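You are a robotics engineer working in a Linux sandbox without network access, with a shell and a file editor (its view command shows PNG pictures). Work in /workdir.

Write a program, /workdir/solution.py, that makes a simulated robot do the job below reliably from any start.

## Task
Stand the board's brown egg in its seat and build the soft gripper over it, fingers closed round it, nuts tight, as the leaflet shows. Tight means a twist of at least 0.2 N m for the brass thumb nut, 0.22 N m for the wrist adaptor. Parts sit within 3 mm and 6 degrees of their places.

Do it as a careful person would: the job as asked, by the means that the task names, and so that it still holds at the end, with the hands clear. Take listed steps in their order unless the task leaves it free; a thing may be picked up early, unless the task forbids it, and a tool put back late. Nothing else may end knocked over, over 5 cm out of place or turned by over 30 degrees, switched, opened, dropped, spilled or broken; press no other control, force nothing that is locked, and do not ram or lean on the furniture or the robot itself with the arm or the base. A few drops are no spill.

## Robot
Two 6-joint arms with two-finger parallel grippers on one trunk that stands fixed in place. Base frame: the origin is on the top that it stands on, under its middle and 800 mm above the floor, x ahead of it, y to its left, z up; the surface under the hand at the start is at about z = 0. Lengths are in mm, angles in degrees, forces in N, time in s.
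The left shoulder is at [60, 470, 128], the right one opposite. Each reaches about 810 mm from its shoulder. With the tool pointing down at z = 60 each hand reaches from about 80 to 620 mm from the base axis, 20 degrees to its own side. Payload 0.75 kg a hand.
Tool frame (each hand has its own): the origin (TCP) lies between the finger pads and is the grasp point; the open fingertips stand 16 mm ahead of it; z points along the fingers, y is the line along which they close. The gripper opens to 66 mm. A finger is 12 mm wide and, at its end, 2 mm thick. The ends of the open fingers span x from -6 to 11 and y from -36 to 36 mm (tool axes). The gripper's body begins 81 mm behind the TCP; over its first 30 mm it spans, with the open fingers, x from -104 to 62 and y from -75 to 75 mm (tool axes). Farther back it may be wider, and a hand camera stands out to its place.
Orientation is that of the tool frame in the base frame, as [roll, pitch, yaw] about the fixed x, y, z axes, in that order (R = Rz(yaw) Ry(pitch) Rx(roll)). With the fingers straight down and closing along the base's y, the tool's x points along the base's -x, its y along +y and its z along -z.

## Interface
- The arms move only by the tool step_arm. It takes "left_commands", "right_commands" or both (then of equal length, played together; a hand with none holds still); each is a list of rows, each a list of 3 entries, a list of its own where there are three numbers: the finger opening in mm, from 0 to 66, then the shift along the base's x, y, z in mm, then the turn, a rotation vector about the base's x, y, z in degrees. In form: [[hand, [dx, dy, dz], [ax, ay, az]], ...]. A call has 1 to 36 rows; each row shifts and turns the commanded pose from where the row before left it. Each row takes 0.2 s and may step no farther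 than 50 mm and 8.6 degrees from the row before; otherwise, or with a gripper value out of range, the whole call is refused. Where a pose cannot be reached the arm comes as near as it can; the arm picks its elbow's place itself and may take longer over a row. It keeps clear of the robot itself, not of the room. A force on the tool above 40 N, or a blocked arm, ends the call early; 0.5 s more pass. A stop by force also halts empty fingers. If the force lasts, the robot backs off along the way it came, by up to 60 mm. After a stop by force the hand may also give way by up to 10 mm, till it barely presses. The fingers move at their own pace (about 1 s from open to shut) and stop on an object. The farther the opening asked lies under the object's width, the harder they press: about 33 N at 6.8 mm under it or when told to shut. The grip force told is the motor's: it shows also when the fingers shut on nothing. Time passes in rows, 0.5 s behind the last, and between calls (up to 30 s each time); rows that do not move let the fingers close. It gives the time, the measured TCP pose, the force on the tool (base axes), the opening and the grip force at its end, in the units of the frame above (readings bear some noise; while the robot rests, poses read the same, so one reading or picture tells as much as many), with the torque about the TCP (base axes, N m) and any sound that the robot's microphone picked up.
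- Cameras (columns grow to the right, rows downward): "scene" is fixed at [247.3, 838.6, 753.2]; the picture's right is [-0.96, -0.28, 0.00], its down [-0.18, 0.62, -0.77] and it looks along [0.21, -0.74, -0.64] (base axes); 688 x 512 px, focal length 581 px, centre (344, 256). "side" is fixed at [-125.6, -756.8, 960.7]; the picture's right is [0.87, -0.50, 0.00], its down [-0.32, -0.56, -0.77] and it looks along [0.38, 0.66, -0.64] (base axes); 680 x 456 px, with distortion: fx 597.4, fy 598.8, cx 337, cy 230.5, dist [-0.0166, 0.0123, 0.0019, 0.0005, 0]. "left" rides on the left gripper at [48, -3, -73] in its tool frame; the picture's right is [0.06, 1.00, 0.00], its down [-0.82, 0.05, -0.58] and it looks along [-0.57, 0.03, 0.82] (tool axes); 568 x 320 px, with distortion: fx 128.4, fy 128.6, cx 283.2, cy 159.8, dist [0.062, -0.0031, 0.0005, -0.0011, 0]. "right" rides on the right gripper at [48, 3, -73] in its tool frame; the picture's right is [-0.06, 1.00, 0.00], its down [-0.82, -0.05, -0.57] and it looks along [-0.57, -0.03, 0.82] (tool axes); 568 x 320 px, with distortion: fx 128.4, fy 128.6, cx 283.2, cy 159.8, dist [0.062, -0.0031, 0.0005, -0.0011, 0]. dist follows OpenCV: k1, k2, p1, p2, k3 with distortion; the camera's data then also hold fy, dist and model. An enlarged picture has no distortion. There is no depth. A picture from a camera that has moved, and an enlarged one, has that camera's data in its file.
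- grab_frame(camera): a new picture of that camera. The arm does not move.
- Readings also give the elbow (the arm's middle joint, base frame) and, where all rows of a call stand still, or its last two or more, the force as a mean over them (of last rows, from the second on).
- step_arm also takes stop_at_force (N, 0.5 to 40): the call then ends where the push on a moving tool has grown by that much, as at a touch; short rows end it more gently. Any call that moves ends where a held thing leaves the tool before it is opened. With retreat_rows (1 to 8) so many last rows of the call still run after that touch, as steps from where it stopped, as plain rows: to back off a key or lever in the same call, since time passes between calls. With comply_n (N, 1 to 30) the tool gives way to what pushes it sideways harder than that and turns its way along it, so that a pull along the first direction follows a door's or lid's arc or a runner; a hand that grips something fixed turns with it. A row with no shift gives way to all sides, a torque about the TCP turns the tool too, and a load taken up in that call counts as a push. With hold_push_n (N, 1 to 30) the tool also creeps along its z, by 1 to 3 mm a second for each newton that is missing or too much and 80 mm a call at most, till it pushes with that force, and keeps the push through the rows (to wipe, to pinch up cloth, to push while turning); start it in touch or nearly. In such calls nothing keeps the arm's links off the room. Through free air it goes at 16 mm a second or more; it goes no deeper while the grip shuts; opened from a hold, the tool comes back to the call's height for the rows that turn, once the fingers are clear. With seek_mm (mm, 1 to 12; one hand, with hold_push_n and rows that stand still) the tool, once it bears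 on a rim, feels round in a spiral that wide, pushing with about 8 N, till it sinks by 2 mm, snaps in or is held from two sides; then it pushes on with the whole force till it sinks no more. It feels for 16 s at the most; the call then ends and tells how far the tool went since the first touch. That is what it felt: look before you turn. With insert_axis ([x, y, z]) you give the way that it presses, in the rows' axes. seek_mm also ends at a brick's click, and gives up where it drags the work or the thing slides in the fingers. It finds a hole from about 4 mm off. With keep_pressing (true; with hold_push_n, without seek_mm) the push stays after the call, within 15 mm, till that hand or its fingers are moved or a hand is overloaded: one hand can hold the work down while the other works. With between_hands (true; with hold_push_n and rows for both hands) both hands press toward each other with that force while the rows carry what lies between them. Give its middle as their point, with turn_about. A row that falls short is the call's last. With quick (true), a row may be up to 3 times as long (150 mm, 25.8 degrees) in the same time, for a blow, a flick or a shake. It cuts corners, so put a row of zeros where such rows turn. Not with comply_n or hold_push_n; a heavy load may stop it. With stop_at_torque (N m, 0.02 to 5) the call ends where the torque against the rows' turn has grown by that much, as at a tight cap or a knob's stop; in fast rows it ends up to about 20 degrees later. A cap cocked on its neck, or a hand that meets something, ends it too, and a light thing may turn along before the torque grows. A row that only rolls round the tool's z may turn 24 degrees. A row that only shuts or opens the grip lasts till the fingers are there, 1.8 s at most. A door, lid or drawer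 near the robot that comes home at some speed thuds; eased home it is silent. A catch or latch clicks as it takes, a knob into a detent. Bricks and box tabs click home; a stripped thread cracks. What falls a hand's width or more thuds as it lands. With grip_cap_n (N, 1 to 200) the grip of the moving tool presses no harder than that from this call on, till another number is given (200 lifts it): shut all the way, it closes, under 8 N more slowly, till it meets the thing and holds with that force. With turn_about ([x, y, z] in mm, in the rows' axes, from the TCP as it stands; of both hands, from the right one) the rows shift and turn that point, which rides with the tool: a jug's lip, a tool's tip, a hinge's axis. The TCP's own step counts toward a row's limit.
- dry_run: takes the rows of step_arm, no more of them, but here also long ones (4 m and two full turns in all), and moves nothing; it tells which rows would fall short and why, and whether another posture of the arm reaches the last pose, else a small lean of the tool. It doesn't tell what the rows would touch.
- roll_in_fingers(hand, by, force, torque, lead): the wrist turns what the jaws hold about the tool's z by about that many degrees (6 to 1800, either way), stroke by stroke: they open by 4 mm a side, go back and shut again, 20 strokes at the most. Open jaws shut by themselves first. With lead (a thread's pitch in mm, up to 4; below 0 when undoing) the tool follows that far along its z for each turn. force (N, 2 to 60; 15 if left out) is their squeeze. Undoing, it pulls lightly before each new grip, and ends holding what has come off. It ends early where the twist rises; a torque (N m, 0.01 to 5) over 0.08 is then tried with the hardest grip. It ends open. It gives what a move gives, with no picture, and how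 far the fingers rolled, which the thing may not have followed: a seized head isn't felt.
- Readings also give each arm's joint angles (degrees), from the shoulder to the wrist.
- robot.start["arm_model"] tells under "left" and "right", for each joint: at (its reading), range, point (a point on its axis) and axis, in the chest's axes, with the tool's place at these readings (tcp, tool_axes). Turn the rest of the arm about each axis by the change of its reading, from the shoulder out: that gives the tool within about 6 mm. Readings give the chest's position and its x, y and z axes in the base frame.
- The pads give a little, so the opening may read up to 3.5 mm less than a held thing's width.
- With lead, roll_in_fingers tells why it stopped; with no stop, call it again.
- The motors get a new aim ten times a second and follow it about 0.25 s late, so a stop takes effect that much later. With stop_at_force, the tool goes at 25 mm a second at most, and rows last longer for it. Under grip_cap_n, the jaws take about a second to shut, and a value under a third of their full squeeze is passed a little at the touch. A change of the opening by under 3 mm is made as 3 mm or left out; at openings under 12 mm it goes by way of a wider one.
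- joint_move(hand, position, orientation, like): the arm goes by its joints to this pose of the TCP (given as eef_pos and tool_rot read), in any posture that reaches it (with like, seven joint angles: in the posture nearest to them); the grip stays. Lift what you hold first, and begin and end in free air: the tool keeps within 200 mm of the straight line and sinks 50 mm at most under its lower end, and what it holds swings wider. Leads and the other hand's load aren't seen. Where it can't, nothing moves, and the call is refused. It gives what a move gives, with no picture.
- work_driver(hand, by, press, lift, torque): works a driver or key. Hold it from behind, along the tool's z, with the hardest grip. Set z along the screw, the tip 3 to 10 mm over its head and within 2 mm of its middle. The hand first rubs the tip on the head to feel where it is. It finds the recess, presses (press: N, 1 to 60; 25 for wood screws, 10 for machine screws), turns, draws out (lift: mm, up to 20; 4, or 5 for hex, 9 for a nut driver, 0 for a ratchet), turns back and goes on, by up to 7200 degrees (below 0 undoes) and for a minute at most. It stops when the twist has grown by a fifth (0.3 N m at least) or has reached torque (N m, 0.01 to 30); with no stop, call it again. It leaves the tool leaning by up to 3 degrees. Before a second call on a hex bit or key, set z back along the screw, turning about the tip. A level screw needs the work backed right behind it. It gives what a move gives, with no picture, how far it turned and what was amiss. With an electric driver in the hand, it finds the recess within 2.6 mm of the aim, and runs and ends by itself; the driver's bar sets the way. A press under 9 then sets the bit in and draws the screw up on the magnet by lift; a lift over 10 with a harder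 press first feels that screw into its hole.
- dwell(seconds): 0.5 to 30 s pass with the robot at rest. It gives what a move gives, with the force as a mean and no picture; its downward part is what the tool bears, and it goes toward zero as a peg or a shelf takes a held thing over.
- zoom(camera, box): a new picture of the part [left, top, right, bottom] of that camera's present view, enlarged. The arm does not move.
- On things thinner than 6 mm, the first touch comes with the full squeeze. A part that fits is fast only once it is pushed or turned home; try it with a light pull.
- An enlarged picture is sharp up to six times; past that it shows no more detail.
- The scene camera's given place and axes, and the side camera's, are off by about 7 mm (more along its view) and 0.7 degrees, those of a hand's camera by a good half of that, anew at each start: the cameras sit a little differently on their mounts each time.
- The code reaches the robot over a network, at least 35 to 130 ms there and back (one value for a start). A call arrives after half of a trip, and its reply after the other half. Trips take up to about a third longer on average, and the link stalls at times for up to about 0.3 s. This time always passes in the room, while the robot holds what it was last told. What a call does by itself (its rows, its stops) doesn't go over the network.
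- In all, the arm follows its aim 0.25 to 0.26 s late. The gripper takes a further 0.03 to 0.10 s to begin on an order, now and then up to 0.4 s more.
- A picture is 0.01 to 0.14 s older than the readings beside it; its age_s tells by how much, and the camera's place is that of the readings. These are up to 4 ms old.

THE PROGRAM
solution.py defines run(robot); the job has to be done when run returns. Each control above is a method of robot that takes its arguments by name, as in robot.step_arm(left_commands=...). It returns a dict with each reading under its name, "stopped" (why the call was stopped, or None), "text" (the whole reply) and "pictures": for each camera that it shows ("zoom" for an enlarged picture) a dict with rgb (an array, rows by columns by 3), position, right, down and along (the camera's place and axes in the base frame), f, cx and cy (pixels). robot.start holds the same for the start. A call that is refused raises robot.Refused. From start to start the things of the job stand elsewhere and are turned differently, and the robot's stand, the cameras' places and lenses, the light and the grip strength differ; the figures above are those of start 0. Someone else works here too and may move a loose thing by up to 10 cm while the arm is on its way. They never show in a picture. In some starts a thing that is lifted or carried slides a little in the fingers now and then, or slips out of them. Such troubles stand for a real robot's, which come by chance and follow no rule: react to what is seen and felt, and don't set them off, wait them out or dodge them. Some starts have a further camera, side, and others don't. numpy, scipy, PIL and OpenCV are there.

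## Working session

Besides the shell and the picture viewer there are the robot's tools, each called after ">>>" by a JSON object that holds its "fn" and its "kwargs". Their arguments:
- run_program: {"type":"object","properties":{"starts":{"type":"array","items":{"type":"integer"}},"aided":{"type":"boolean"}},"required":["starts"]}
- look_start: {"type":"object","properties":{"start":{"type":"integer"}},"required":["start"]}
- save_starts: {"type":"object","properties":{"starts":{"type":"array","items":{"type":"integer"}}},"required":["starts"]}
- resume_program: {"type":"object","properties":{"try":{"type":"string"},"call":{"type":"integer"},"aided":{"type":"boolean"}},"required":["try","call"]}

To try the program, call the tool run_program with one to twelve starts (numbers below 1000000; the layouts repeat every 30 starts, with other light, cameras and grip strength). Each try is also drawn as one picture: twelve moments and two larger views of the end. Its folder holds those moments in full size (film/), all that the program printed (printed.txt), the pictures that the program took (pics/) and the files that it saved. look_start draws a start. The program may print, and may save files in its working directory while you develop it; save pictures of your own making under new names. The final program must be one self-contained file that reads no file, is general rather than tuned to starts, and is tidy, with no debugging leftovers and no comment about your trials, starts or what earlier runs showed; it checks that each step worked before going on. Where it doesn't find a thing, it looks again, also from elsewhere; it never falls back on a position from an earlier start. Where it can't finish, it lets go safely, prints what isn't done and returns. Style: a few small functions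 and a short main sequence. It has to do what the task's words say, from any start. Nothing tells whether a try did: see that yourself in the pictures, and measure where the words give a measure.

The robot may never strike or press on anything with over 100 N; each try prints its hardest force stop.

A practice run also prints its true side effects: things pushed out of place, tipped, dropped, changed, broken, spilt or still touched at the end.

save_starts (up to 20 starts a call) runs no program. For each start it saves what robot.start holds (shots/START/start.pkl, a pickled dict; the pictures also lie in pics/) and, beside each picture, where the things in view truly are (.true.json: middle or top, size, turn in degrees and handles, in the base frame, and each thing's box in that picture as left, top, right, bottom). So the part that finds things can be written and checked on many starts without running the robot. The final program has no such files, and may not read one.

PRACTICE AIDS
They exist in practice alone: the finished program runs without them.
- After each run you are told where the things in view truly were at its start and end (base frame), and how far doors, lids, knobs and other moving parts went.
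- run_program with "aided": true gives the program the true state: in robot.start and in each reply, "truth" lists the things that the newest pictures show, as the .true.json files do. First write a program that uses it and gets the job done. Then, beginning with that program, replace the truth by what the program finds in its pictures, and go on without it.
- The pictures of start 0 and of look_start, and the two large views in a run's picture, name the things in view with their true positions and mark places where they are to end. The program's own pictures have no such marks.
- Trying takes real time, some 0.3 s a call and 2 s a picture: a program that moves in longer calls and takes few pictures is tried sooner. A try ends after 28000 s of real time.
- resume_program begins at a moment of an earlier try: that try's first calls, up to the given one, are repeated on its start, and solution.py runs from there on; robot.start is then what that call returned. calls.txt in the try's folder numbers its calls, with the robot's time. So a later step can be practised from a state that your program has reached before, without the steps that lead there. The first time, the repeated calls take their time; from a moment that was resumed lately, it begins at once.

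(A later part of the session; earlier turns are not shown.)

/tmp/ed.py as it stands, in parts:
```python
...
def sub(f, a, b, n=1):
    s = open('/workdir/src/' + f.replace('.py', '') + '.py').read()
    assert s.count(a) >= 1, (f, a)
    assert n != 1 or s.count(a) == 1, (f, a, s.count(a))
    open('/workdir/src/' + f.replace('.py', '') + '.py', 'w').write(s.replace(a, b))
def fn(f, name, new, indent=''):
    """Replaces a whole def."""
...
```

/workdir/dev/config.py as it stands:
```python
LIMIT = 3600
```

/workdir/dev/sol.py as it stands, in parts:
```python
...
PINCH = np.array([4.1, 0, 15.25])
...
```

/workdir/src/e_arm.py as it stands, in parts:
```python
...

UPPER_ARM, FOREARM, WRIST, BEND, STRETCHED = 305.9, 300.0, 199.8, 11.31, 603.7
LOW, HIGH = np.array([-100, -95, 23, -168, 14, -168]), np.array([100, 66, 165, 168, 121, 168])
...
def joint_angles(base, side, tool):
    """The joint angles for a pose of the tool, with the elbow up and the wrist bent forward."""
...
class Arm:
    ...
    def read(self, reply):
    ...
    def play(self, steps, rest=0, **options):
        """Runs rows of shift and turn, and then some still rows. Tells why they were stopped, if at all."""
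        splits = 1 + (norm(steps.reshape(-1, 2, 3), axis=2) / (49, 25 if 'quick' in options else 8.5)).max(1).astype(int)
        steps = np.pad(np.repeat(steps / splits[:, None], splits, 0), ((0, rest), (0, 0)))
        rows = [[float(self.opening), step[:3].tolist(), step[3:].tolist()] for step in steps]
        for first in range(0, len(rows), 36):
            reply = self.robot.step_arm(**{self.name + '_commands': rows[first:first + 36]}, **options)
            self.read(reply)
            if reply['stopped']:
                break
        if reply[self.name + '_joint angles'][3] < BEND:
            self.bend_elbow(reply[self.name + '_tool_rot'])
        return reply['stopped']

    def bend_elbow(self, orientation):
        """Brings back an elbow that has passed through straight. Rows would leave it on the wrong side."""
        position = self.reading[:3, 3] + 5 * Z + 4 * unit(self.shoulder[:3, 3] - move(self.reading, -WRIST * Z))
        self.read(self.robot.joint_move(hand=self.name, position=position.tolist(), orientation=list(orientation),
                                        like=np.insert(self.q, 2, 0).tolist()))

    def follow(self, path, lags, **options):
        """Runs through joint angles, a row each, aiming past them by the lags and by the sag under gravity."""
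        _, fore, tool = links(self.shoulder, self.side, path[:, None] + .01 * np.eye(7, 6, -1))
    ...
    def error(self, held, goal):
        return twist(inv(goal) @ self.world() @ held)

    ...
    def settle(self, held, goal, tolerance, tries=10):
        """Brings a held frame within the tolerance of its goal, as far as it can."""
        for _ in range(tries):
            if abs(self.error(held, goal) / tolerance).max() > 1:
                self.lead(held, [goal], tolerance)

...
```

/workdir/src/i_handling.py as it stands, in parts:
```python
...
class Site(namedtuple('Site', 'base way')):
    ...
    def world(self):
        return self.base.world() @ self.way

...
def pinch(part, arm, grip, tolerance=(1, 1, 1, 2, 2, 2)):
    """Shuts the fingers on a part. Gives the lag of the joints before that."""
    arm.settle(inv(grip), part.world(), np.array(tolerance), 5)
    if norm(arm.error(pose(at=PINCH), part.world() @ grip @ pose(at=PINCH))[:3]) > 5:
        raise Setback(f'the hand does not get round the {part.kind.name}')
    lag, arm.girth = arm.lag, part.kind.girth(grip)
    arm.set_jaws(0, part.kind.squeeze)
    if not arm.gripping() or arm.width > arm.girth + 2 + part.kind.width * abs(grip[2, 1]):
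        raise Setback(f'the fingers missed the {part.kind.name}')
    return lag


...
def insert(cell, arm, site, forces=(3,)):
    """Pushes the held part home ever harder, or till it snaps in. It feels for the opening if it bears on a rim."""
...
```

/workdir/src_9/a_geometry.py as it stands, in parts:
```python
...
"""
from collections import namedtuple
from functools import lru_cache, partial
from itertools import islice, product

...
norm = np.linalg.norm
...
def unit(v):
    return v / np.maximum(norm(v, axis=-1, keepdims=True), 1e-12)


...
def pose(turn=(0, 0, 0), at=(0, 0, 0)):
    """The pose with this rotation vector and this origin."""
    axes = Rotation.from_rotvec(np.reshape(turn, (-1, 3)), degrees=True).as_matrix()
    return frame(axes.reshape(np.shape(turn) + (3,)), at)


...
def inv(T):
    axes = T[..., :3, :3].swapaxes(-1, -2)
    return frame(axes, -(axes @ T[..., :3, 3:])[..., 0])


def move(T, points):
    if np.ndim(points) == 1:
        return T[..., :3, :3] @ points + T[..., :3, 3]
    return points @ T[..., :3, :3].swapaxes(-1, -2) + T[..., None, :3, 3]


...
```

```bash
cd /workdir; cat > /tmp/e1.py <<'EOF'
exec(open('/tmp/ed.py').read())
sub('e_arm.py', "11.31, 603.7", "11.31, 601.5")
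fn('e_arm.py', 'bend_elbow', '''    def bend_elbow(self, orientation):
        """Brings back an elbow that has passed through straight. Rows would leave it on the wrong side."""
        inward = unit(self.shoulder[:3, 3] - move(self.reading, -WRIST * Z))
        goal = pose(at=22 * inward + 15 * Z) @ self.reading
        like = np.insert(joint_angles(self.shoulder, self.side, goal), 2, 0)
        self.read(self.robot.joint_move(hand=self.name, position=goal[:3, 3].tolist(), orientation=list(orientation),
                                        like=like.tolist()))
''', 4)
sub('a_geometry.py', "from collections import namedtuple\n", "from collections import namedtuple\nfrom contextlib import suppress\n")
sub('i_handling.py', """    arm.settle(inv(grip), part.world(), np.array(tolerance), 5)
    if norm(arm.error(pose(at=PINCH)""", """    with suppress(Setback):  # fingertips that touch the ground a little early do no harm
        arm.settle(inv(grip), part.world(), np.array(tolerance), 5)
    if norm(arm.error(pose(at=PINCH)""")
EOF
cat /tmp/ed.py; python3 /tmp/e1.py; grep -n "bend_elbow" -A8 src/e_arm.py | head -40; cat src/g_cell.py
```

```text
import re
def sub(f, a, b, n=1):
    s = open('/workdir/src/' + f.replace('.py', '') + '.py').read()
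    assert s.count(a) >= 1, (f, a)
    assert n != 1 or s.count(a) == 1, (f, a, s.count(a))
    open('/workdir/src/' + f.replace('.py', '') + '.py', 'w').write(s.replace(a, b))
def fn(f, name, new, indent=''):
    """Replaces a whole def."""
    s = open('/workdir/src/' + f.replace('.py', '') + '.py').read()
    m = re.search(r'^%sdef %s\(.*?(?=^\n%s(?:%s\S|\Z)|^\n\n\S|\n*\Z)' % (indent, name, '' if indent else '\n', indent), s, re.S | re.M)
    assert m, (f, name)
    tail = s[m.end():]
    new = new.strip('\n') + ('\n' if tail.strip() else '') if new.strip() else ''
    if not new: tail = tail[1 if indent else 2:]
    open('/workdir/src/' + f.replace('.py', '') + '.py', 'w').write(s[:m.start()] + new + tail)
145:            self.bend_elbow(reply[self.name + '_tool_rot'])
146-        return reply['stopped']
147-
148:    def bend_elbow(self, orientation):
149-        """Brings back an elbow that has passed through straight. Rows would leave it on the wrong side."""
150-        position = self.reading[:3, 3] + 5 * Z + 4 * unit(self.shoulder[:3, 3] - move(self.reading, -WRIST * Z))
151-        self.read(self.robot.joint_move(hand=self.name, position=position.tolist(), orientation=list(orientation),
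152-                                        like=np.insert(self.q, 2, 0).tolist()))
153-
154-    def follow(self, path, lags, **options):
155-        """Runs through joint angles, a row each, aiming past them by the lags and by the sag under gravity."""
156-        _, fore, tool = links(self.shoulder, self.side, path[:, None] + .01 * np.eye(7, 6, -1))
# -------------------------------------------------------------------------------------------- work cell

BOARD_TOP = 23
PARKED = np.array([-8, -30, 95, 0, 95, 0.])
GAZE = pose((0, -6, 0), (48, 0, -73))
NUDGED, PUSHED, MOVED = (0, 3), (0, 4, 20), (0, 4, 20, 70)


class Camera(Thing):
    """A camera, fixed in the room or riding on an arm."""

    def __init__(self, robot, name, arm=None):
        self.name, self.first = name, View(robot.start['pictures'][name])
        super().__init__(None, self.first.told if arm is None else inv(arm.reading) @ self.first.told, arm)
        self.mounts, self.colours = [self.local], []

    def board_colour(self):
        return np.median(np.vstack(self.colours or [self.first.rgb[::9, ::9].reshape(-1, 3)]), 0)

    def box(self, centre, radius):
        """The part of the picture that shows a ball, at most six times enlarged."""
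        size, middle = self.first.size, move(inv(self.world()), centre)
        pixels = self.first.project(middle + radius * np.r_[np.eye(3), -np.eye(3)])
        half = size / 2 * np.clip((np.ptp(pixels, axis=0) / size).max(), 1 / 6, 1)
        middle = np.clip((pixels.min(0) + pixels.max(0)) / 2, half, size - half)
        return np.r_[middle - half, middle + half].round(1).tolist()


class Cell:
    """The robot with all that it knows of the things about it. It can look and move."""

    def __init__(self, robot):
        self.robot, self.belief, self.parts, self.refuted, self.begun = robot, Belief(), [], [], False
        self.arms = [Arm(robot, name) for name in ('left', 'right')]
        self.fixed = [Camera(robot, name) for name in robot.start['pictures'] if name not in ('left', 'right')]
        for camera in self.fixed:
            self.belief.reset(camera, spread([8, 8, 12], [.8] * 3))
        for arm in self.arms:
            self.belief.reset(arm, spread([4] * 3, [.4, .4, .1], [.8, .8, .8, 2.5, 2.5, 2.5], PLAY))
            arm.camera = self.belief.reset(Camera(robot, arm.name, arm), spread([3.5] * 3, [.3] * 3))
            arm.jaws = self.belief.reset(Thing(None, np.eye(4), arm), np.zeros((6, 6)))
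        self.board = Thing(BOARD, np.eye(4), None, (.45, .45, .05, .01, .01, .08))
        self.mat = Thing(MAT, np.eye(4), self.board)
        self.stand = Thing(STAND, np.eye(4), self.board, (.5, .5, .03, .03, .03, .4))
        self.station = Thing(STATION, np.eye(4), self.board)
        self.site, self.mishaps, self.drawn, self.chance = None, 0, False, np.random.default_rng(0)

    def things(self):
        return [self.board, self.stand, self.mat] + self.parts

    def support(self, point):
        """What a loose thing at this point lies on."""
        return self.board if within(BOARD_EDGE, move(inv(self.board.world()), point)) else self.mat

    def other(self, arm):
        return self.arms[arm is self.arms[0]]

    def whim(self, *shape):
        """Chance costs that grow with the setbacks, so that a step isn't tried the same way again."""
        return min(self.mishaps, 3) * self.chance.random(shape)

    def stamp(self, view, camera):
        """Gives a view the present beliefs about its camera and about what may block it."""
        view.camera, view.pose = camera, camera.world()
        view.robot = [(arm.jaws, *body) for arm in self.arms for body in arm.bodies()[:1 if arm is camera.parent else 4]]
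        view.on_board = inv(self.board.world()) @ view.pose
        return self.refresh(view)

    def refresh(self, view):
        """Brings an older view up to date with the things known now."""
        view.pose = self.board.world() @ view.on_board
        view.blockers = [(t, t.shape, t.world()) for t in self.things()] + view.robot + [(self, TRUNK, pose())]
        return view

    def snap(self, camera, centre=None, radius=None):
        """A new picture: the whole of it, or a ball enlarged."""
        if centre is None:
            view = View(self.robot.grab_frame(camera=camera.name)['pictures'][camera.name])
        else:
            view = View(self.robot.zoom(camera=camera.name, box=camera.box(centre, radius))['pictures']['zoom'])
        arm = camera.parent
        if arm is not None:
            camera.mounts.append(inv(arm.reading) @ view.told)
            mount = camera.mounts[0] @ untwist(np.median(twist(inv(camera.mounts[0]) @ camera.mounts), 0))
            arm.q = joint_angles(arm.shoulder, arm.side, view.told @ inv(mount))
            kept, play = np.exp(-arm.travel / 25), slice(arm.span.stop - 6, arm.span.stop)
            arm.errors[12:], arm.travel = arm.errors[12:] * kept, 0
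            self.belief.cov[play] *= kept
            self.belief.cov[:, play] *= kept
            self.belief.cov[play, play] += spread(PLAY) * (1 - kept ** 2)
        return self.stamp(view, camera)

    def observe(self, thing, view, least=.5, pushes=(0,)):
        """Looks for a thing where it is believed to be, then as if it had had ever larger pushes, and learns from it.

        Tells whether it was there, or None if the view hardly shows that place.
        """
        camera, before = self.stamp(view, view.camera).camera, self.belief.cov.copy()
        if thing.shape is STATION:
            view.blockers = view.blockers[3:]
        seen = view.marks(thing.shape, thing.world(), thing).weights.sum()
        for k, push in enumerate(push for push in pushes if seen > np.clip(5 * push, 8, 100)):
            self.belief.jolt(thing, push)
            doubt = self.belief.doubt(thing, camera)
            fit = track(thing.shape, thing.world(), doubt, view, thing)
            if fit.score - surprise(fit, doubt) / 300 > least + .03 * k and fit.seen > 8 and surprise(fit, doubt) < 40:
                self.belief.learn(thing, camera, fit)
                self.stamp(view, camera)
                return True
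            self.belief.cov = before.copy()
        return None if seen <= max(8, .4 * view.marks(thing.shape, thing.world(), blocked=False).weights.sum()) else False

    def clearance(self, arm, opening=None, without=(), bodies=(), laden=True):
        """A function that tells the free room of the arm and its load at given joint angles."""
        placed = [(t.shape, t.world()) for t in self.things() if t not in without and t is not arm.load]
        obstacles = Obstacles([*placed, *bodies, (SURROUNDINGS, self.mat.world()), (TRUNK, pose()), (SHOULDERS, pose())])
        return lambda q: obstacles.clearance(*arm.spheres(q, opening, laden))

    def airspace(self, arm):
        """Like clearance, with the other arm as well, and with the height over the loose things beside it."""
        near, low = self.clearance(arm, bodies=self.other(arm).bodies()), Obstacles([(CEILING, self.mat.world())])
        return lambda q: np.stack([near(q), low.clearance(*arm.spheres(q))], -1)

    def travel(self, arm, goal, space):
        """Takes the arm swiftly round all obstacles to these joint angles. Tells whether it got there."""
        for _ in range(3):
            route = None if arm.near(goal) else find_route(arm, goal, space, self.chance)
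            if route is not None and arm.send(arm.paced(route, 200), rest=1):
                raise Setback(f'the {arm.name} arm met something')
        return arm.near(goal)

    def go(self, arm, goal):
        """Takes the arm to these joint angles, with the other arm out of the way. It creeps through tight places."""
        if goal is not PARKED:
            self.go(self.other(arm), PARKED)
        if arm.near(goal):
            return
        space = self.airspace(arm)
        for need in ((9, -99), (20, 15)):
            arm.lead(pose(), arm.tool(escape(arm, arm.q, space, need, self.chance))[1:])
            end = escape(arm, goal, space, need, self.chance)[::-1]
            if self.travel(arm, end[0], space):
                way = inv(self.board.world()) @ arm.tool(end)
                if len(way) > 1:
                    self.bearings(self.snap(arm.camera))
                    arm.lead(pose(), self.board.world() @ way)
                return
        raise Setback(f'the {arm.name} arm has no free way')

    def delay(self, arm, q):
        """About the seconds that it takes to get there."""
        return effort(arm.q, q) + effort(self.other(arm).q, PARKED)

    def viewpoints(self, arm, target, distance, tilts):
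        """Free joint angles from which the hand's camera sees a point."""
        looks = combine(spin(Z, np.arange(0, 360, 30)), spin(Y, 180. - np.array(tilts)))
        looks = combine(looks, spin(Z, np.arange(0, 360, 45)))
        q = arm.joints(pose(at=target) @ looks @ along(Z, -distance) @ inv(GAZE))
        q = q[leeway(q) > 2]
        q = q[self.clearance(arm)(q) > 20]
        centres, radii = arm.spheres(q)
        return q[(centres[..., 2] - radii).min(1) > BOARD_TOP + 70]

    def hidden(self, points, eye, without=()):
        """Which of the points the things hide from an eye."""
        return np.any([t.shape.hides(move(inv(t.world()), points), move(inv(t.world()), eye))
                       for t in self.things() if t not in without], 0)

    def look(self, arm, centre, radius):
        """An enlarged picture from a hand's camera, whose place a whole picture has shown."""
        self.bearings(self.snap(arm.camera))
        return self.snap(arm.camera, centre, radius)

    def examine(self, centre, radius, earlier=(), without=(), tilts=(10, 25, 40)):
        """A close picture of a ball, from another side than the earlier ones."""
        options, probes = [], centre + min(radius / 2, 8) * np.c_[arc(1, step=60), np.full(7, .5)]
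        for arm in self.arms:
            for q in self.viewpoints(arm, centre, 175 + radius, tilts):
                eye = (arm.tool(q) @ GAZE)[:3, 3]
                apart = min([50] + [angle(eye - centre, view.pose[:3, 3] - centre) for view in earlier])
                cost = self.delay(arm, q) + max(25 - apart, 0) - apart / 6 - min(leeway(q), 15) / 8 + 2 * self.whim()
                options.append((cost, arm, q, eye))
        options = sorted(options, key=lambda option: option[0])
        if not options:
            raise Setback('no camera gets near enough')
        costs = []
        for cost, _, _, eye in options:
            if cost > min(costs, default=np.inf):
                break
            costs.append(cost + 25 * self.hidden(probes, eye, without).mean())
        _, arm, q, _ = options[np.argmin(costs)]
        self.go(arm, q)
        return self.look(arm, centre, radius)

    def find_station(self):
        """Finds board and stand in the first pictures, and the cameras' errors with them."""
        xs, ys, yaws = np.arange(200, 520, 6), np.arange(-330, 330, 6), np.arange(-12, 13, 3)
        places = np.stack(np.meshgrid(xs, ys, BOARD_TOP, indexing='ij'), -1)
        edges, votes = STATION.edges[::6], []
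        edges = edges[edges[:, 8] >= 0]
        for turn in spin(Z, yaws):
            points, tangents = places + move(turn, edges[:, :3]), move(turn, edges[:, 3:6])
            votes.append(0)
            for view in [camera.first for camera in self.fixed]:
                pixels = view.pixel(points)
                across = (view.pixel(points + tangents) - pixels)[..., ::-1] * (1, -1)
                votes[-1] += cv2.dilate(view.support(pixels, across, 3).mean(-1), np.ones((5, 5)))
        k, i, j = np.unravel_index(np.argmax([cv2.blur(v, (5, 5)) for v in votes]), np.shape(votes))
        self.board.local = pose(yaws[k] * Z, places[i, j, 0])
        self.belief.reset(self.board, spread(15, 15, .1, .02, .02, 2))
        self.belief.reset(self.stand, spread(1.5, 1.5, .1, .05, .05, .8))
        self.belief.reset(self.mat, spread(1, 1, .3, .02, .02, .1))
        self.belief.reset(self.station, np.zeros((6, 6)))
        for camera in self.fixed:
            self.observe(self.station, self.stamp(camera.first, camera), .6)
            self.sample_board(camera.first)
        for arm in self.arms:
            self.bearings(self.stamp(arm.camera.first, arm.camera))

    def bearings(self, view):
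        """Learns from a whole picture of a hand's camera where that camera is."""
        arm = view.camera.parent
        if arm.load is None:
            arm.jaws.shape = jaws_shape(round(arm.width, 1))
            self.observe(arm.jaws, view, .7)
        for thing in (self.board, self.mat) if self.begun else [self.station]:
            self.observe(thing, view, .64, (0,) if thing is self.mat else PUSHED)
        self.review(view)
        self.sample_board(view)

    def review(self, view, also=None, pushes=PUSHED):
        """Learns from a picture where the stand and the large parts on it are. Tells whether any was seen."""
        large = [part for part in self.parts if part.placed and part.shape in (PALM, MANIFOLD)]
        things = dict.fromkeys(large + [self.stand] * self.begun + [also] * (also is not None))
        return any([self.observe(thing, view, .6, pushes) for thing in things])

    def regain(self):
        """Finds board and stand again from the fixed cameras, wherever they have got to."""
        for camera in self.fixed:
            self.observe(self.board, self.snap(camera), .62, MOVED)
        found = [self.review(self.snap(camera, move(self.stand.world(), 100 * Z), 190), pushes=MOVED)
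                 for camera in self.fixed]
        for camera in self.fixed:
            self.observe(self.board, self.snap(camera), .62)
        return any(found)

    def sample_board(self, view):
        """Notes the board's colour in a picture. All tints are judged by it."""
        spots = move(self.board.world(), grid(rect(-105, 140, -290, 295), 20, 1))
        u, v = view.pixel(spots[view.shows(spots)]).astype(int).T
        if len(u) > 30 and len(view.camera.colours) < 12:
            view.camera.colours.append(view.rgb[v, u])

    def survey(self, spots):
        """Pictures from the hands' cameras that show each spot from two sides, as far as that can be."""
        views, options = [], []
        targets = np.unique((spots / (140, 170, 1000)).round(), axis=0) * (140, 170, 0) + BOARD_TOP * Z
        for arm in self.arms:
            for q in np.vstack([self.viewpoints(arm, target, 380, (10, 30)) for target in targets]):
                eye = arm.tool(q) @ GAZE
                x, y, z = move(inv(eye), spots).T
                shown = (abs(x) < .3 * z) & (abs(y) < .7 * z) & (z < 480)
                shown[shown] = ~self.hidden(spots[shown], eye[:3, 3], self.parts)
                options.append((arm, q, shown[:, None] * unit(eye[:3, 3] - spots)))
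        rays, needs = np.array([option[2] for option in options]), np.ones((len(options), len(spots)))
        while len(views) < 12:
            gains = (needs * rays.any(2)).sum(1)
            best = np.argmax(gains / [6 + self.delay(arm, q) for arm, q, _ in options])
            if gains[best] < .015 * len(spots):
                break
            arm, q, shown = options[best]
            self.go(arm, q)
            views.append(self.look(arm, move(arm.tool(q) @ GAZE, 380 * Z), 150))
            self.observe(self.board if self.begun else self.station, views[-1], .66)
            needs = np.where(shown.any(1), np.where(angle(rays, shown) > 20, needs - .6, needs * .2), needs).clip(0)
        return views

Traceback (most recent call last):
  File "/tmp/e1.py", line 3, in <module>
    fn('e_arm.py', 'bend_elbow', '''    def bend_elbow(self, orientation):
    ~~^^^^^^^^^^^^^^^^^^^^^^^^^^^^^^^^^^^^^^^^^^^^^^^^^^^^^^^^^^^^^^^^^^^^
  File "<string>", line 11, in fn
AssertionError: ('e_arm.py', 'bend_elbow')
```

```bash
cd /workdir; cat dev/hooks.py; cat dev/r_job.py; cat dev/r_flip.py; cat dev/sum.sh
```

```text
# ---- development aids
import pickle, os, time as _time
def overlay(view, items, scale=1, colour=(0,255,0)):
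    im = cv2.resize(view.rgb, None, fx=scale, fy=scale, interpolation=cv2.INTER_CUBIC)
    for k,(shape, T, owner) in enumerate(items):
        uv = np.round((view.marks(shape, T, owner).pixels + .5) * scale - .5).astype(int)
        im[uv[:,1].clip(0,im.shape[0]-1), uv[:,0].clip(0,im.shape[1]-1)] = colour[k] if isinstance(colour,list) else colour
    return im
class Fake:
    def __init__(s, start): s.start = start
import sys, io
_G = globals()
class _P(pickle.Pickler):
    def persistent_id(s, o):
        if isinstance(o, Shape):
            for k, v in _G.items():
                if v is o and k.isupper(): return k
        if type(o).__name__ == 'Kind':
            return 'KIND:' + o.name
        if o is _G.get('_ROBOT', _P): return 'ROBOT'
class _U(pickle.Unpickler):
    def persistent_load(s, k):
        if k.startswith('KIND:'): return KINDS[k[5:]]
        return _G.get('_ROBOT') if k == 'ROBOT' else _G[k]
    def find_class(s, m, n):
        if m == 'SOL': return _G[n]
        return super().find_class(m, n)
def _vget(s):
    d = dict(s.__dict__); d['image'] = None; d['maps'] = {}; d['rgb'] = cv2.imencode('.png', s.rgb)[1]; return d
def _vset(s, d):
    s.__dict__.update(d); s.rgb = cv2.imdecode(s.rgb, 1); s.image = cv2.GaussianBlur(np.sqrt(s.rgb.astype(np.float32) + 4) * 16, (0, 0), .8)
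View.__getstate__, View.__setstate__ = _vget, _vset
import types
_M = sys.modules['SOL'] = types.ModuleType('SOL')
for _k, _v in list(_G.items()):
    if isinstance(_v, type) and _v.__module__ in (View.__module__, 'SOL') and not _k.startswith('_'):
        setattr(_M, _k, _v)
for _v in list(vars(_M).values()):
    if isinstance(_v, type): _v.__module__ = 'SOL'
def save(obj, name):
    with open(name, 'wb') as f: _P(f).dump(obj)
def load(name):
    with open(name, 'rb') as f: return _U(f).load()
np.set_printoptions(suppress=True, linewidth=190, precision=1)
_LOG = []
def log(*a):
    if not _LOG: _LOG.append(open('log.txt', 'a'))
    _LOG[0].write(' '.join(map(str, a)) + '\n'); _LOG[0].flush()
WALL = {}; _KEYS = set(); _T0 = _time.time()
class Spy:
    """Counts calls and keeps the last reply."""
    def __init__(s, robot, n=0): s.r, s.n, s.start, s.Refused, s.last, s.time = robot, n, robot.start, robot.Refused, None, 0
    def __getattr__(s, k):
        def call(**kw):
            t = _time.time(); r = getattr(s.r, k)(**kw); w = WALL.setdefault(k, [0, 0, 0]); w[0] += 1; w[1] += _time.time() - t; w[2] += r.get('time', s.time) - (s.time or r.get('time', 0)); s.n += 1; s.last = r; s.time = r.get('time', s.time)
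            if r.get('truth'):
                s.__dict__['truth'] = r['truth']; th = r['truth']; th = th.get('things', []) if isinstance(th, dict) else th
                for t in th:
                    if t.get('name') == 'test egg' and t['centre'][2] > 70 and t.get('tilt', 0) != _G.get('_TILT'):
                        _G['_TILT'] = t.get('tilt', 0); log('   EGG', s.n, 't %.0f' % s.time, k, 'tilt', _G['_TILT'], t['centre'], t['yaw'])
            for key in r:
                if 'sound' in key or 'heard' in key: log('   SOUND', s.n, key, r[key])
            if 'truth' not in k and k == 'step_arm' and not any('sound' in key or 'heard' in key for key in r):
                for line in r.get('text', '').split('\n'):
                    if any(w in line for w in ('crack', 'thud', 'click', 'heard', 'sound')): log('   SOUND', s.n, line[:150])
            return r
        return call
_send = Arm.send
def _spied_send(s, path, *a, **k):
    q0 = s.q.copy(); r = _send(s, path, *a, **k); goal = np.reshape(path, (-1, 6))[-1]
    if r or abs(goal - s.q).max() > 4.5 or _G.get('VERBOSE', 0) > 2:
        log('   send', s.robot.n, s.name, len(np.reshape(path, (-1, 6))), 'rows from', q0, 'to', goal, 'miss', s.q - goal, 'F', s.force, r, s.robot.last['text'][:400].replace('\n', ' | ') if abs(goal - s.q).max() > 5 else '')
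    return r
Arm.send = _spied_send
def shot(view, things, tag=''):
    im = overlay(view, [(t.shape, t.world(), t) for t in things], colour=[(255,0,255)] * (len(things) - 1) + [(0,255,0)])
    n = _G['_ROBOT'].n
    os.makedirs('o', exist_ok=True); cv2.imwrite('o/%04d_%s.jpg' % (n, tag), im[..., ::-1])
_observe = Cell.observe
_FITS = []
def _spied_observe(s, thing, view, least=.5, pushes=(0,)):
    d = np.sqrt(np.diag(s.belief.doubt(thing, view.camera)).clip(0)); del _FITS[:]
    r = _observe(s, thing, view, least, pushes)
    if _G.get('_ROBOT') is not None:
        name = thing.kind.name if hasattr(thing, 'kind') else 'stand' if thing is s.stand else 'board' if thing is s.board else 'station' if thing is s.station else 'jaws'
        minor = name in ('station', 'jaws'); loosepart = hasattr(thing, 'kind') and not thing.placed
        if (_FITS or loosepart) and (_G.get('VERBOSE', 0) > minor or not r and not minor):
            log('   see', s.robot.n, view.camera.name, name, r, ' / '.join('score %.2f seen %d sur %.0f' % (f.score, f.seen, surprise(f, D)) for f, D in _FITS), 'step', _FITS and _FITS[-1][0].step, 'doubt', d)
        if _FITS and not minor and (name not in ('stand', 'board') and loosepart or r is False or len(_FITS) > 1 and r) or _G.get('VERBOSE', 0) > 1 and name == 'station':
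            shot(view, [t for t in s.things() if t is not thing and name != 'station' and _G.get('VERBOSE')] + [thing], name + ('' if r else '_NO' if r is False else '_hid'))
    return r
Cell.observe = _spied_observe
_track = track
def track(shape, start, doubt, *a, **k):
    _FITS.append((_track(shape, start, doubt, *a, **k), doubt)); return _FITS[-1][0]
_endwise = endwise
def endwise(part, views):
    r = _endwise(part, views)
    if np.isfinite(r) and _G.get('_ROBOT') is not None: log('    endwise', part.kind.name, len(views), '%.1f' % r)
    return r
_identify = identify
def identify(shape, poses, centre, views, *a):
    r = _identify(shape, poses, centre, views, *a)
    if _G.get('_CONFIRMING'):
        log('    identify', [k.name for k in KINDS.values() if k.shape is shape], len(poses), 'evidence %.1f score %.2f like %.2f' % (r[0], r[1].score, r[2]), 'at', move(inv(CELL.board.world()) @ r[1].pose, shape.middle), 'tilt %.0f' % angle(r[1].pose[:3, 2], Z))
        _CONFIRMING[:] = [views, _CONFIRMING[1] + [(r, shape)]]
    return r
_confirm = confirm
def confirm(cell, part):
    _G['_CONFIRMING'] = [[], []]
    try: return _confirm(cell, part)
    finally:
        views, found = _G.pop('_CONFIRMING')
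        if found:
            (_, f, _), shape = max(found, key=lambda x: x[0][0]); os.makedirs('o', exist_ok=True)
            for i, v in enumerate(views):
                cv2.imwrite('o/%04d_confirm%d_%s.jpg' % (cell.robot.n, i, part.kind.name), overlay(v, [(shape, part.world() if part.sure else f.pose, part)])[..., ::-1])
            save((cell, (part, views)), 'cf_%d.pkl' % cell.robot.n)
def _wrap(name, show=None):
    f = _G[name]
    def g(*a, **k):
        r = _G['_ROBOT']; n, t = r.n, _time.process_time()
        part = [x.kind.name for x in a if isinstance(x, Part)]
        try: out = f(*a, **k)
        except Setback as e:
            log(name, *part, 'calls %d-%d' % (n, r.n), 'SETBACK', e)
            if isinstance(a[0], Cell) and not os.path.exists('ck_%d.pkl' % r.n): save((a[0], None), 'ck_%d.pkl' % r.n)
            raise
        log(name, *part, 'calls %d-%d t %.0f cpu %.1f' % (n, r.n, r.time, _time.process_time() - t), show(out, *a) if show else '')
        return out
    _G[name] = g
def _where(c, p): return '%s tilt %.0f' % (move(inv(c.board.world()), p.centre()), angle(p.world()[:3, 2], Z))
def spy_on():
    _wrap('confirm', lambda o, c, p: _where(c, p))
    _wrap('easiest', lambda o, c, p, w: '%s %s %s theta %.0f tilt %.0f rest %s' % (o[3].kind.name, _where(c, o[3]), o[0].name, angle(o[1][:3, 2], -Z), angle((o[3].world() @ o[1])[:3, 2], -Z), None if o[2] is w else twist(o[2].way[-1])))
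    for n in ('stand_up', 'put_down', 'insert', 'slide', 'nestle', 'screw', 'tamp', 'withdraw', 'poke', 'keep_home', 'draw_board', 'unload', 'recover', 'draw_out'): _wrap(n)
    _wrap('pick', lambda o, c, p, a, g: 'back %d width %.1f off %s' % (o, a.width, twist(p.local @ g)))
    _wrap('bring'); _wrap('release'); _wrap('sits_right', lambda o, *a: o)
    _wrap('look_round', lambda o, c, *a: '; '.join(p.kind.name + ' ' + _where(c, p) for p in c.parts[3:] if not p.placed))
def checkpoint(c, extra=None):
    save((c, extra), 'ck_%d.pkl' % c.robot.n); log('CHECKPOINT', c.robot.n, 't %.0f wall %.0f cpu %.0f' % (c.robot.time, _time.time() - _T0, _time.process_time()), {k: [round(x) for x in v] for k, v in WALL.items()})
def start(robot):
    """A fresh cell, or the one named in dev/resume.txt."""
    path = open('/workdir/dev/resume.txt').read().split()
    robot = _G['_ROBOT'] = Spy(robot); spy_on()
    if 'pictures' in robot.start and robot.start.get('time', 1) == 0:
        c = _G['CELL'] = Cell(robot); begin(c); checkpoint(c); return c, None
    robot.n = int(path[1]); c, extra = load('/workdir/runs/%s/ck_%s.pkl' % tuple(path))
    c.begun = True; _G['CELL'] = c
    for p in c.parts:
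        if not isinstance(p.shape, Squashed): p.shape = p.kind.shape
    return c, extra
def state(arm, goal=None, tag=''):
    e = twist(inv(goal) @ arm.world() @ arm.load.local) if goal is not None else twist(arm.world())
    log('   ', tag, arm.robot.n, 'err', e, 'F', arm.force, 'T', arm.torque.round(2).tolist(), 'w %.1f' % arm.width, arm.robot.last.get('stopped'))
def first(c, name): return [p for p in c.parts if p.kind.name == name and not p.placed]

_snap = Cell.snap
def _spied_snap(s, camera, centre=None, radius=None):
    v = _snap(s, camera, centre, radius)
    if _G.get('RECORD') is not None:
        RECORD.append(dict(n=s.robot.n, camera=camera.name, view=v, q=[a.q.copy() for a in s.arms], width=[a.width for a in s.arms], whole=centre is None))
    return v
Cell.snap = _spied_snap

_press = Arm.push
def _spied_press(s, axis, force, *a, **k):
    before, t = s.world(), s.robot.time
    r = _press(s, axis, force, *a, **k); seek = k; L = s.robot.last
    log('    press', s.robot.n, force, seek, 'went', (s.world() - before)[:3, 3], 'err', twist(inv(_G['GOAL']) @ s.load.world()) if s.load and 'GOAL' in _G else '', 'F', s.force, 'mean', L.get(s.name + '_mean force'), 'w %.1f t %.1f' % (s.width, s.robot.time - t), (r or '')[17:110])
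    return r
Arm.push = _spied_press
_align = align
def align(cell, arm, site, *a, **k):
    n = cell.robot.n; _align(cell, arm, site, *a, **k); _G['GOAL'] = site.world()[-1]
    log('    align %d-%d' % (n, cell.robot.n), arm.error(arm.load.local, site.world()[-2]), 'doubt', np.sqrt(np.diag(cell.belief.doubt(arm.load, site.base)).clip(0)))
_watch, _fit = watch, fit
def watch(cell, arm, site, camera=None):
    r = _watch(cell, arm, site, camera)
    if arm.load.kind.name == 'finger': log('    watch', cell.robot.n, camera and camera.name, r, arm.error(arm.load.local, site.world()[-1]), 'F', arm.force, 'stand', twist(cell.stand.local))
    return r
_holds, _inspect = Site.holds, sits_right
def _spied_holds(s, part):
    r = _holds(s, part)
    if norm(s.gap(part)) < 25 and _G.get('_ROBOT') is not None: log('    holds', _G['_ROBOT'].n, r, 'short %.1f' % s.shortfall(part), 'misfit %.1f mm %.1f deg' % s.misfit(part))
    return r
Site.holds = _spied_holds
def sits_right(cell, part):
    site = part.site
    try: return _inspect(cell, part)
    finally: log('    misfit %.1f mm %.1f deg' % site.misfit(part), twist(inv(site.matching(part).world()[-1]) @ part.world()), 'doubt', np.sqrt(np.diag(cell.belief.doubt(part, part.parent)).clip(0)), 'stand', twist(cell.stand.local)[[0, 1, 5]], 'board', twist(cell.board.local)[[0, 1, 5]])
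def fit(cell, name, base, way, *a, **k):
    count = _G.setdefault('COUNT', {}); count[name] = count.get(name, 0) + 1
    done = [p for p in cell.parts if p.placed and p.kind.name == name]
    if name in _G.get('SKIP', ()): return
    if len(done) >= count[name]:
        return min(done, key=lambda p: norm((inv(base.world()) @ p.world())[:2, 3] - way[-1][:2, 3]))
    log('FIT', name, count[name]); r = _fit(cell, name, base, way, *a, **k); checkpoint(cell); return r
def report(c, part, base, goal):
    e = twist(inv(base.world() @ goal) @ part.world())
    log('  REPORT', part.kind.name, e[:3], 'tilt %.1f' % angle((base.world() @ goal)[:3, 2], part.world()[:3, 2]), 'turn', e[3:], 'doubt', np.sqrt(np.diag(c.belief.doubt(part, base)).clip(0)))
def view_from(c, folder, k):
    import json, glob
    f = glob.glob('/workdir/runs/%s/pics/%03d_*.png' % (folder, k))[0]
    p = json.load(open(f[:-3] + 'json')); p['rgb'] = cv2.imread(f)[..., ::-1].copy(); v = View(p)
    best = None
    for arm in c.arms:
        q = joint_angles(arm.shoulder, arm.side, v.told @ inv(arm.camera.mounts[0]))
        if arm.name in p.get('camera', p.get('of', 'left')): arm.q = q; return c.stamp(v, arm.camera)

_enter = enter
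def enter(arm, site, *a, **k):
    start, axis = site.world()[-2], site.axis()
    c0 = arm.correct; trail = []
    def spy(*a, **k):
        r = c0(*a, **k); e = twist(inv(start) @ arm.load.world()); trail.append('%.1f,%.1f,%.1f|%.0f' % (*e[:3], arm.bearing(axis))); return r
    arm.correct = spy
    try: r = _enter(arm, site, *a, **k)
    finally: del arm.correct
    log('    enter', r, '  '.join(trail)); return r

_wind, _tighten, _best = wind, tighten, best_stroke
_TRAIL = []
def _tq(arm, S):
    e = (inv(S) @ arm.world() @ pose(at=PINCH))[:3, 3]
    return '[%.1f,%.1f,%.1f F%.0f,%.0f,%.0f T%.2f/%.2f w%.1f]' % (*e, *arm.force, -arm.torque @ arm.reading[:3, 2], arm.torque[2], arm.width)
def wind(arm, held, axis, *a, **k):
    c = _G['CELL']; S = c.board.world() @ _G['HOME'] if 'HOME' in _G else axis
    t0 = _tq(arm, axis); r = _wind(arm, held, axis, *a, **k); e = inv(axis) @ arm.world() @ held
    log('    wind', arm.robot.n, 't %.0f' % arm.robot.time, t0, '->', _tq(arm, axis), 'tilt %.1f' % angle(e[:3, 2], Z), 'stand', twist(c.stand.local)[[0, 1, 5]], 'h %.1f' % (inv(c.stand.world()) @ axis)[2, 3], (r or '')[17:70]); return r
def tighten(arm, axis, *a, **k):
    s0 = arm.follow; trail = []
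    def spy(*a, **k):
        r = s0(*a, **k); trail.append(_tq(arm, axis)); return r
    arm.follow = spy
    try: r = _tighten(arm, axis, *a, **k)
    finally: del arm.follow
    log('    tighten', arm.robot.n, '%.2f' % r, ' '.join(trail)); return r
def best_stroke(cell, arm, part):
    r = _best(cell, arm, part); log('    stroke', arm.name, 'worth %.1f lean %.0f angle %.0f' % (r[0], angle(r[1][0, :3, 2], -Z) if len(r[1]) else 0, STEP * (len(r[1]) - 1))); return r
def last_view(c, folder, arm):
    """The enlarged picture that was taken nearest to where the arm stands."""
    import json, glob
    at = (arm.reading @ arm.camera.mounts[0])[:3, 3]
    f = min(glob.glob('/workdir/runs/%s/pics/*zoom.json' % folder), key=lambda f: norm(json.load(open(f))['position'] - at))
    p = json.load(open(f)); p['rgb'] = cv2.imread(f[:-4] + 'png')[..., ::-1].copy()
    return c.stamp(View(p), arm.camera)

_JOB = {'egg seat': 'seat', 'test egg': 'egg', 'gripper palm': 'palm', 'seal ring': 'ring', 'air manifold': 'manifold', 'brass thumb nut': 'nut', 'wrist adaptor': 'adaptor', 'inlet coupling': 'coupling', 'bellows finger': 'finger', 'trial stand': 'stand'}
def log_truth(cell, tag='', only=None):
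    things = cell.robot.__dict__.get('truth')
    if not things: return
    if isinstance(things, dict): things = things.get('things', [])
    things = [t for t in things if t.get('name') in _JOB]; o = cell.stand.world()[:3, 3] * (1, 1, 0)
    for t in things:
        if t['name'] == 'trial stand': o = (np.array(t['centre']) - move(about(Z, t['yaw']), 16 * X)) * (1, 1, 0)
    log('    TRUTH', tag, '; '.join('%s %s y%d t%d' % (_JOB[t['name']], (np.array(t['centre']) - o * (t['name'] != 'trial stand')).round().astype(int).tolist(), t['yaw'], t.get('tilt', 0)) for t in things if norm((np.array(t['centre']) - o)[:2]) < 110 or _JOB[t['name']] == only))
_inspect2, _confirm2, _pinch = sits_right, confirm, pinch
def sits_right(cell, part):
    try: return _inspect2(cell, part)
    finally: log_truth(cell, 'inspect')
_lead, _bearing = Arm.lead, Arm.bearing
def _spied_lead(s, held, goals, *a, **k):
    seen = []
    s.bearing = lambda axis: seen.append(_bearing(s, axis)) or seen[-1]
    try: return _lead(s, held, goals, *a, **k)
    finally:
        del s.bearing
        if max(seen, default=0) > 5: log('    lead', s.robot.n, s.name, 'bearing', np.array(seen), 'F', s.force, 'q', s.q)
Arm.lead = _spied_lead
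def pinch(part, arm, grip, *a):
    n = arm.robot.n
    try: return _pinch(part, arm, grip, *a)
    finally:
        if not a: log('    pinch %d-%d' % (n, arm.robot.n), arm.error(inv(grip), part.world()), 'w %.1f' % arm.width, 'q', arm.q)

_bend, _keep_home, _touch, _leans0, _track0 = Arm.bend_elbow, keep_home, best_touch, leans, keep_track
def _spied_bend(s, o):
    log('   FLIP', s.robot.n, s.robot.last[s.name + '_joint angles']); _bend(s, o); log('   UNFLIP', s.robot.last[s.name + '_joint angles'])
Arm.bend_elbow = _spied_bend
def keep_home(cell, fingers):
    try: return _keep_home(cell, fingers)
    finally: log('    HOME', [twist(inv(f.site.world()[-1]) @ f.world()) for f in fingers]); log_truth(cell, 'home')
def best_touch(cell, thing, point):
    arm, t = _touch(cell, thing, point); log('    touch', arm.name, t[:3, 2].round(2).tolist(), 'x', t[:3, 0].round(2).tolist(), 'short %.1f' % thing.site.shortfall(thing) if thing is not cell.board else ''); log_truth(cell, 'touch'); return arm, t
def leans(c, egg, limit):
    t = c.robot.time; r = _leans0(c, egg, limit); z = egg.local[:3, 2]
    log('MEASURE', r, 'sure', egg.sure, 'est %.1f dir %.0f' % (angle(z, Z), np.degrees(np.arctan2(z[1], z[0]))), 'true', _G.get('_TILT'), 'doubt', np.sqrt(np.diag(c.belief.doubt(egg, c.stand)).clip(0)), 'took %.0f' % (c.robot.time - t))
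    return r
_regain = Cell.regain
def _spied_regain(s):
    r = _regain(s); log('    regain', r, 'board', twist(s.board.local)[[0, 1, 5]], 'stand', twist(s.stand.local)[[0, 1, 5]], 'F', [a.force for a in s.arms]); return r
Cell.regain = _spied_regain
VERBOSE = 1; SKIP = (); LIMIT = 9999
START = int(''.join(ch for ch in os.getcwd().split('/')[-1].replace('mock', 'start').split('start')[-1].split('_')[0] if ch.isdigit()) or 0)
exec(open('/workdir/dev/config.py').read())
class TimeUp(BaseException): pass
_print = print
def print(*a):
    import traceback
    log('PRINT', _G['_ROBOT'].n, *a)
    if sys.exc_info()[0] not in (None, Setback): log('CRASH', traceback.format_exc())
    elif sys.exc_info()[0]: log('    at', ' > '.join(f.name for f in traceback.extract_tb(sys.exc_info()[2]) if f.name not in ('g', 'spy') and f.name[0] != '_')); log_truth(CELL, 'setback')
_fit2 = fit
def fit(cell, name, base, *a, **k):
    if base is None: return
    try: return _fit2(cell, name, base, *a, **k)
    except Setback as e:
        log('FAILED', e); raise
_play = Arm.play
def _limited(s, *a, **k):
    if s.robot.time > _G.setdefault('T0', s.robot.time) + LIMIT: raise TimeUp
    r = _play(s, *a, **k)
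    if r and 'seek_mm' not in k and 'stop_at_torque' not in k: log('   STOP', s.robot.n, r[:200])
    return r
Arm.play = _limited
def run(robot):
    try:
        c, _ = start(robot); build(c)
    except TimeUp: log('TIME UP')
    except Setback as e: log('ENDED', e)
    except Exception:
        import traceback; log('CRASH', traceback.format_exc())
    checkpoint(CELL); _G['LIMIT'] = 99999
    withdraw(CELL)
    for camera in CELL.fixed: CELL.snap(camera); log_truth(CELL, 'end')
def run(robot):
    arm = Arm(robot, 'right'); last = {}
    read = arm.read
    def spy(reply): last.update(reply); read(reply)
    arm.read = spy; arm.bend_elbow = lambda o: None
    def show(t): print(t, last['right_joint angles'], arm.q[2].round(1), arm.reading[:3, 3].round())
    for near, q in ((12, [10, 45, 45, 20, 90, 30.]), (22, [10, 58, 40, 20, 80, 30.]), (30, [10, 30, 40, 20, 90, 30.])):
        arm.send(arm.paced(np.array(q), 200), rest=1)
        out = unit(move(arm.reading, -WRIST * Z) - arm.shoulder[:3, 3])
        arm.play(np.r_[out * 45, 0, 0, 0][None], rest=2); show(' out')
        for k in range(3):
            try:
                like = list(last['right_joint angles']); like[3] = 2; like[1] += 6; like[5] += 6
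                arm.read(robot.joint_move(hand='right', position=(arm.reading[:3, 3] + 8 * Z + k * out).tolist(), orientation=list(last['right_tool_rot']), like=like)); show(' forced')
            except robot.Refused as e: print(e)
            if last['right_joint angles'][3] < BEND: break
            arm.play(np.array([np.r_[out * 20, 0, 0, 0], np.r_[out * 10, 0, 0, 5], np.r_[out * 20 + 15 * Z, 0, 0, -5]]), rest=2); show(' far')
            if last['right_joint angles'][3] < BEND: break
        inward = unit(arm.shoulder[:3, 3] - move(arm.reading, -WRIST * Z))
        goal = pose(at=near * inward + 15 * Z) @ arm.reading
        try:
            arm.read(robot.joint_move(hand='right', position=goal[:3, 3].tolist(), orientation=list(last['right_tool_rot']), like=np.insert(joint_angles(arm.shoulder, 1, goal), 2, 0).tolist())); show(' unflip %d' % near)
        except robot.Refused as e: print(e)
for d in /workdir/runs/$1*; do echo "== $(basename $d)"; grep -E "^(FIT|PRINT|FAILED|ENDED|TIME|CRASH|   STOP)" $d/log.txt | sed 's/Once more: //; s/^FIT //; s/^PRINT/!/' | cut -c1-110 | tr '\n' ';'; echo; grep CHECKPOINT $d/log.txt | tail -1; done
```

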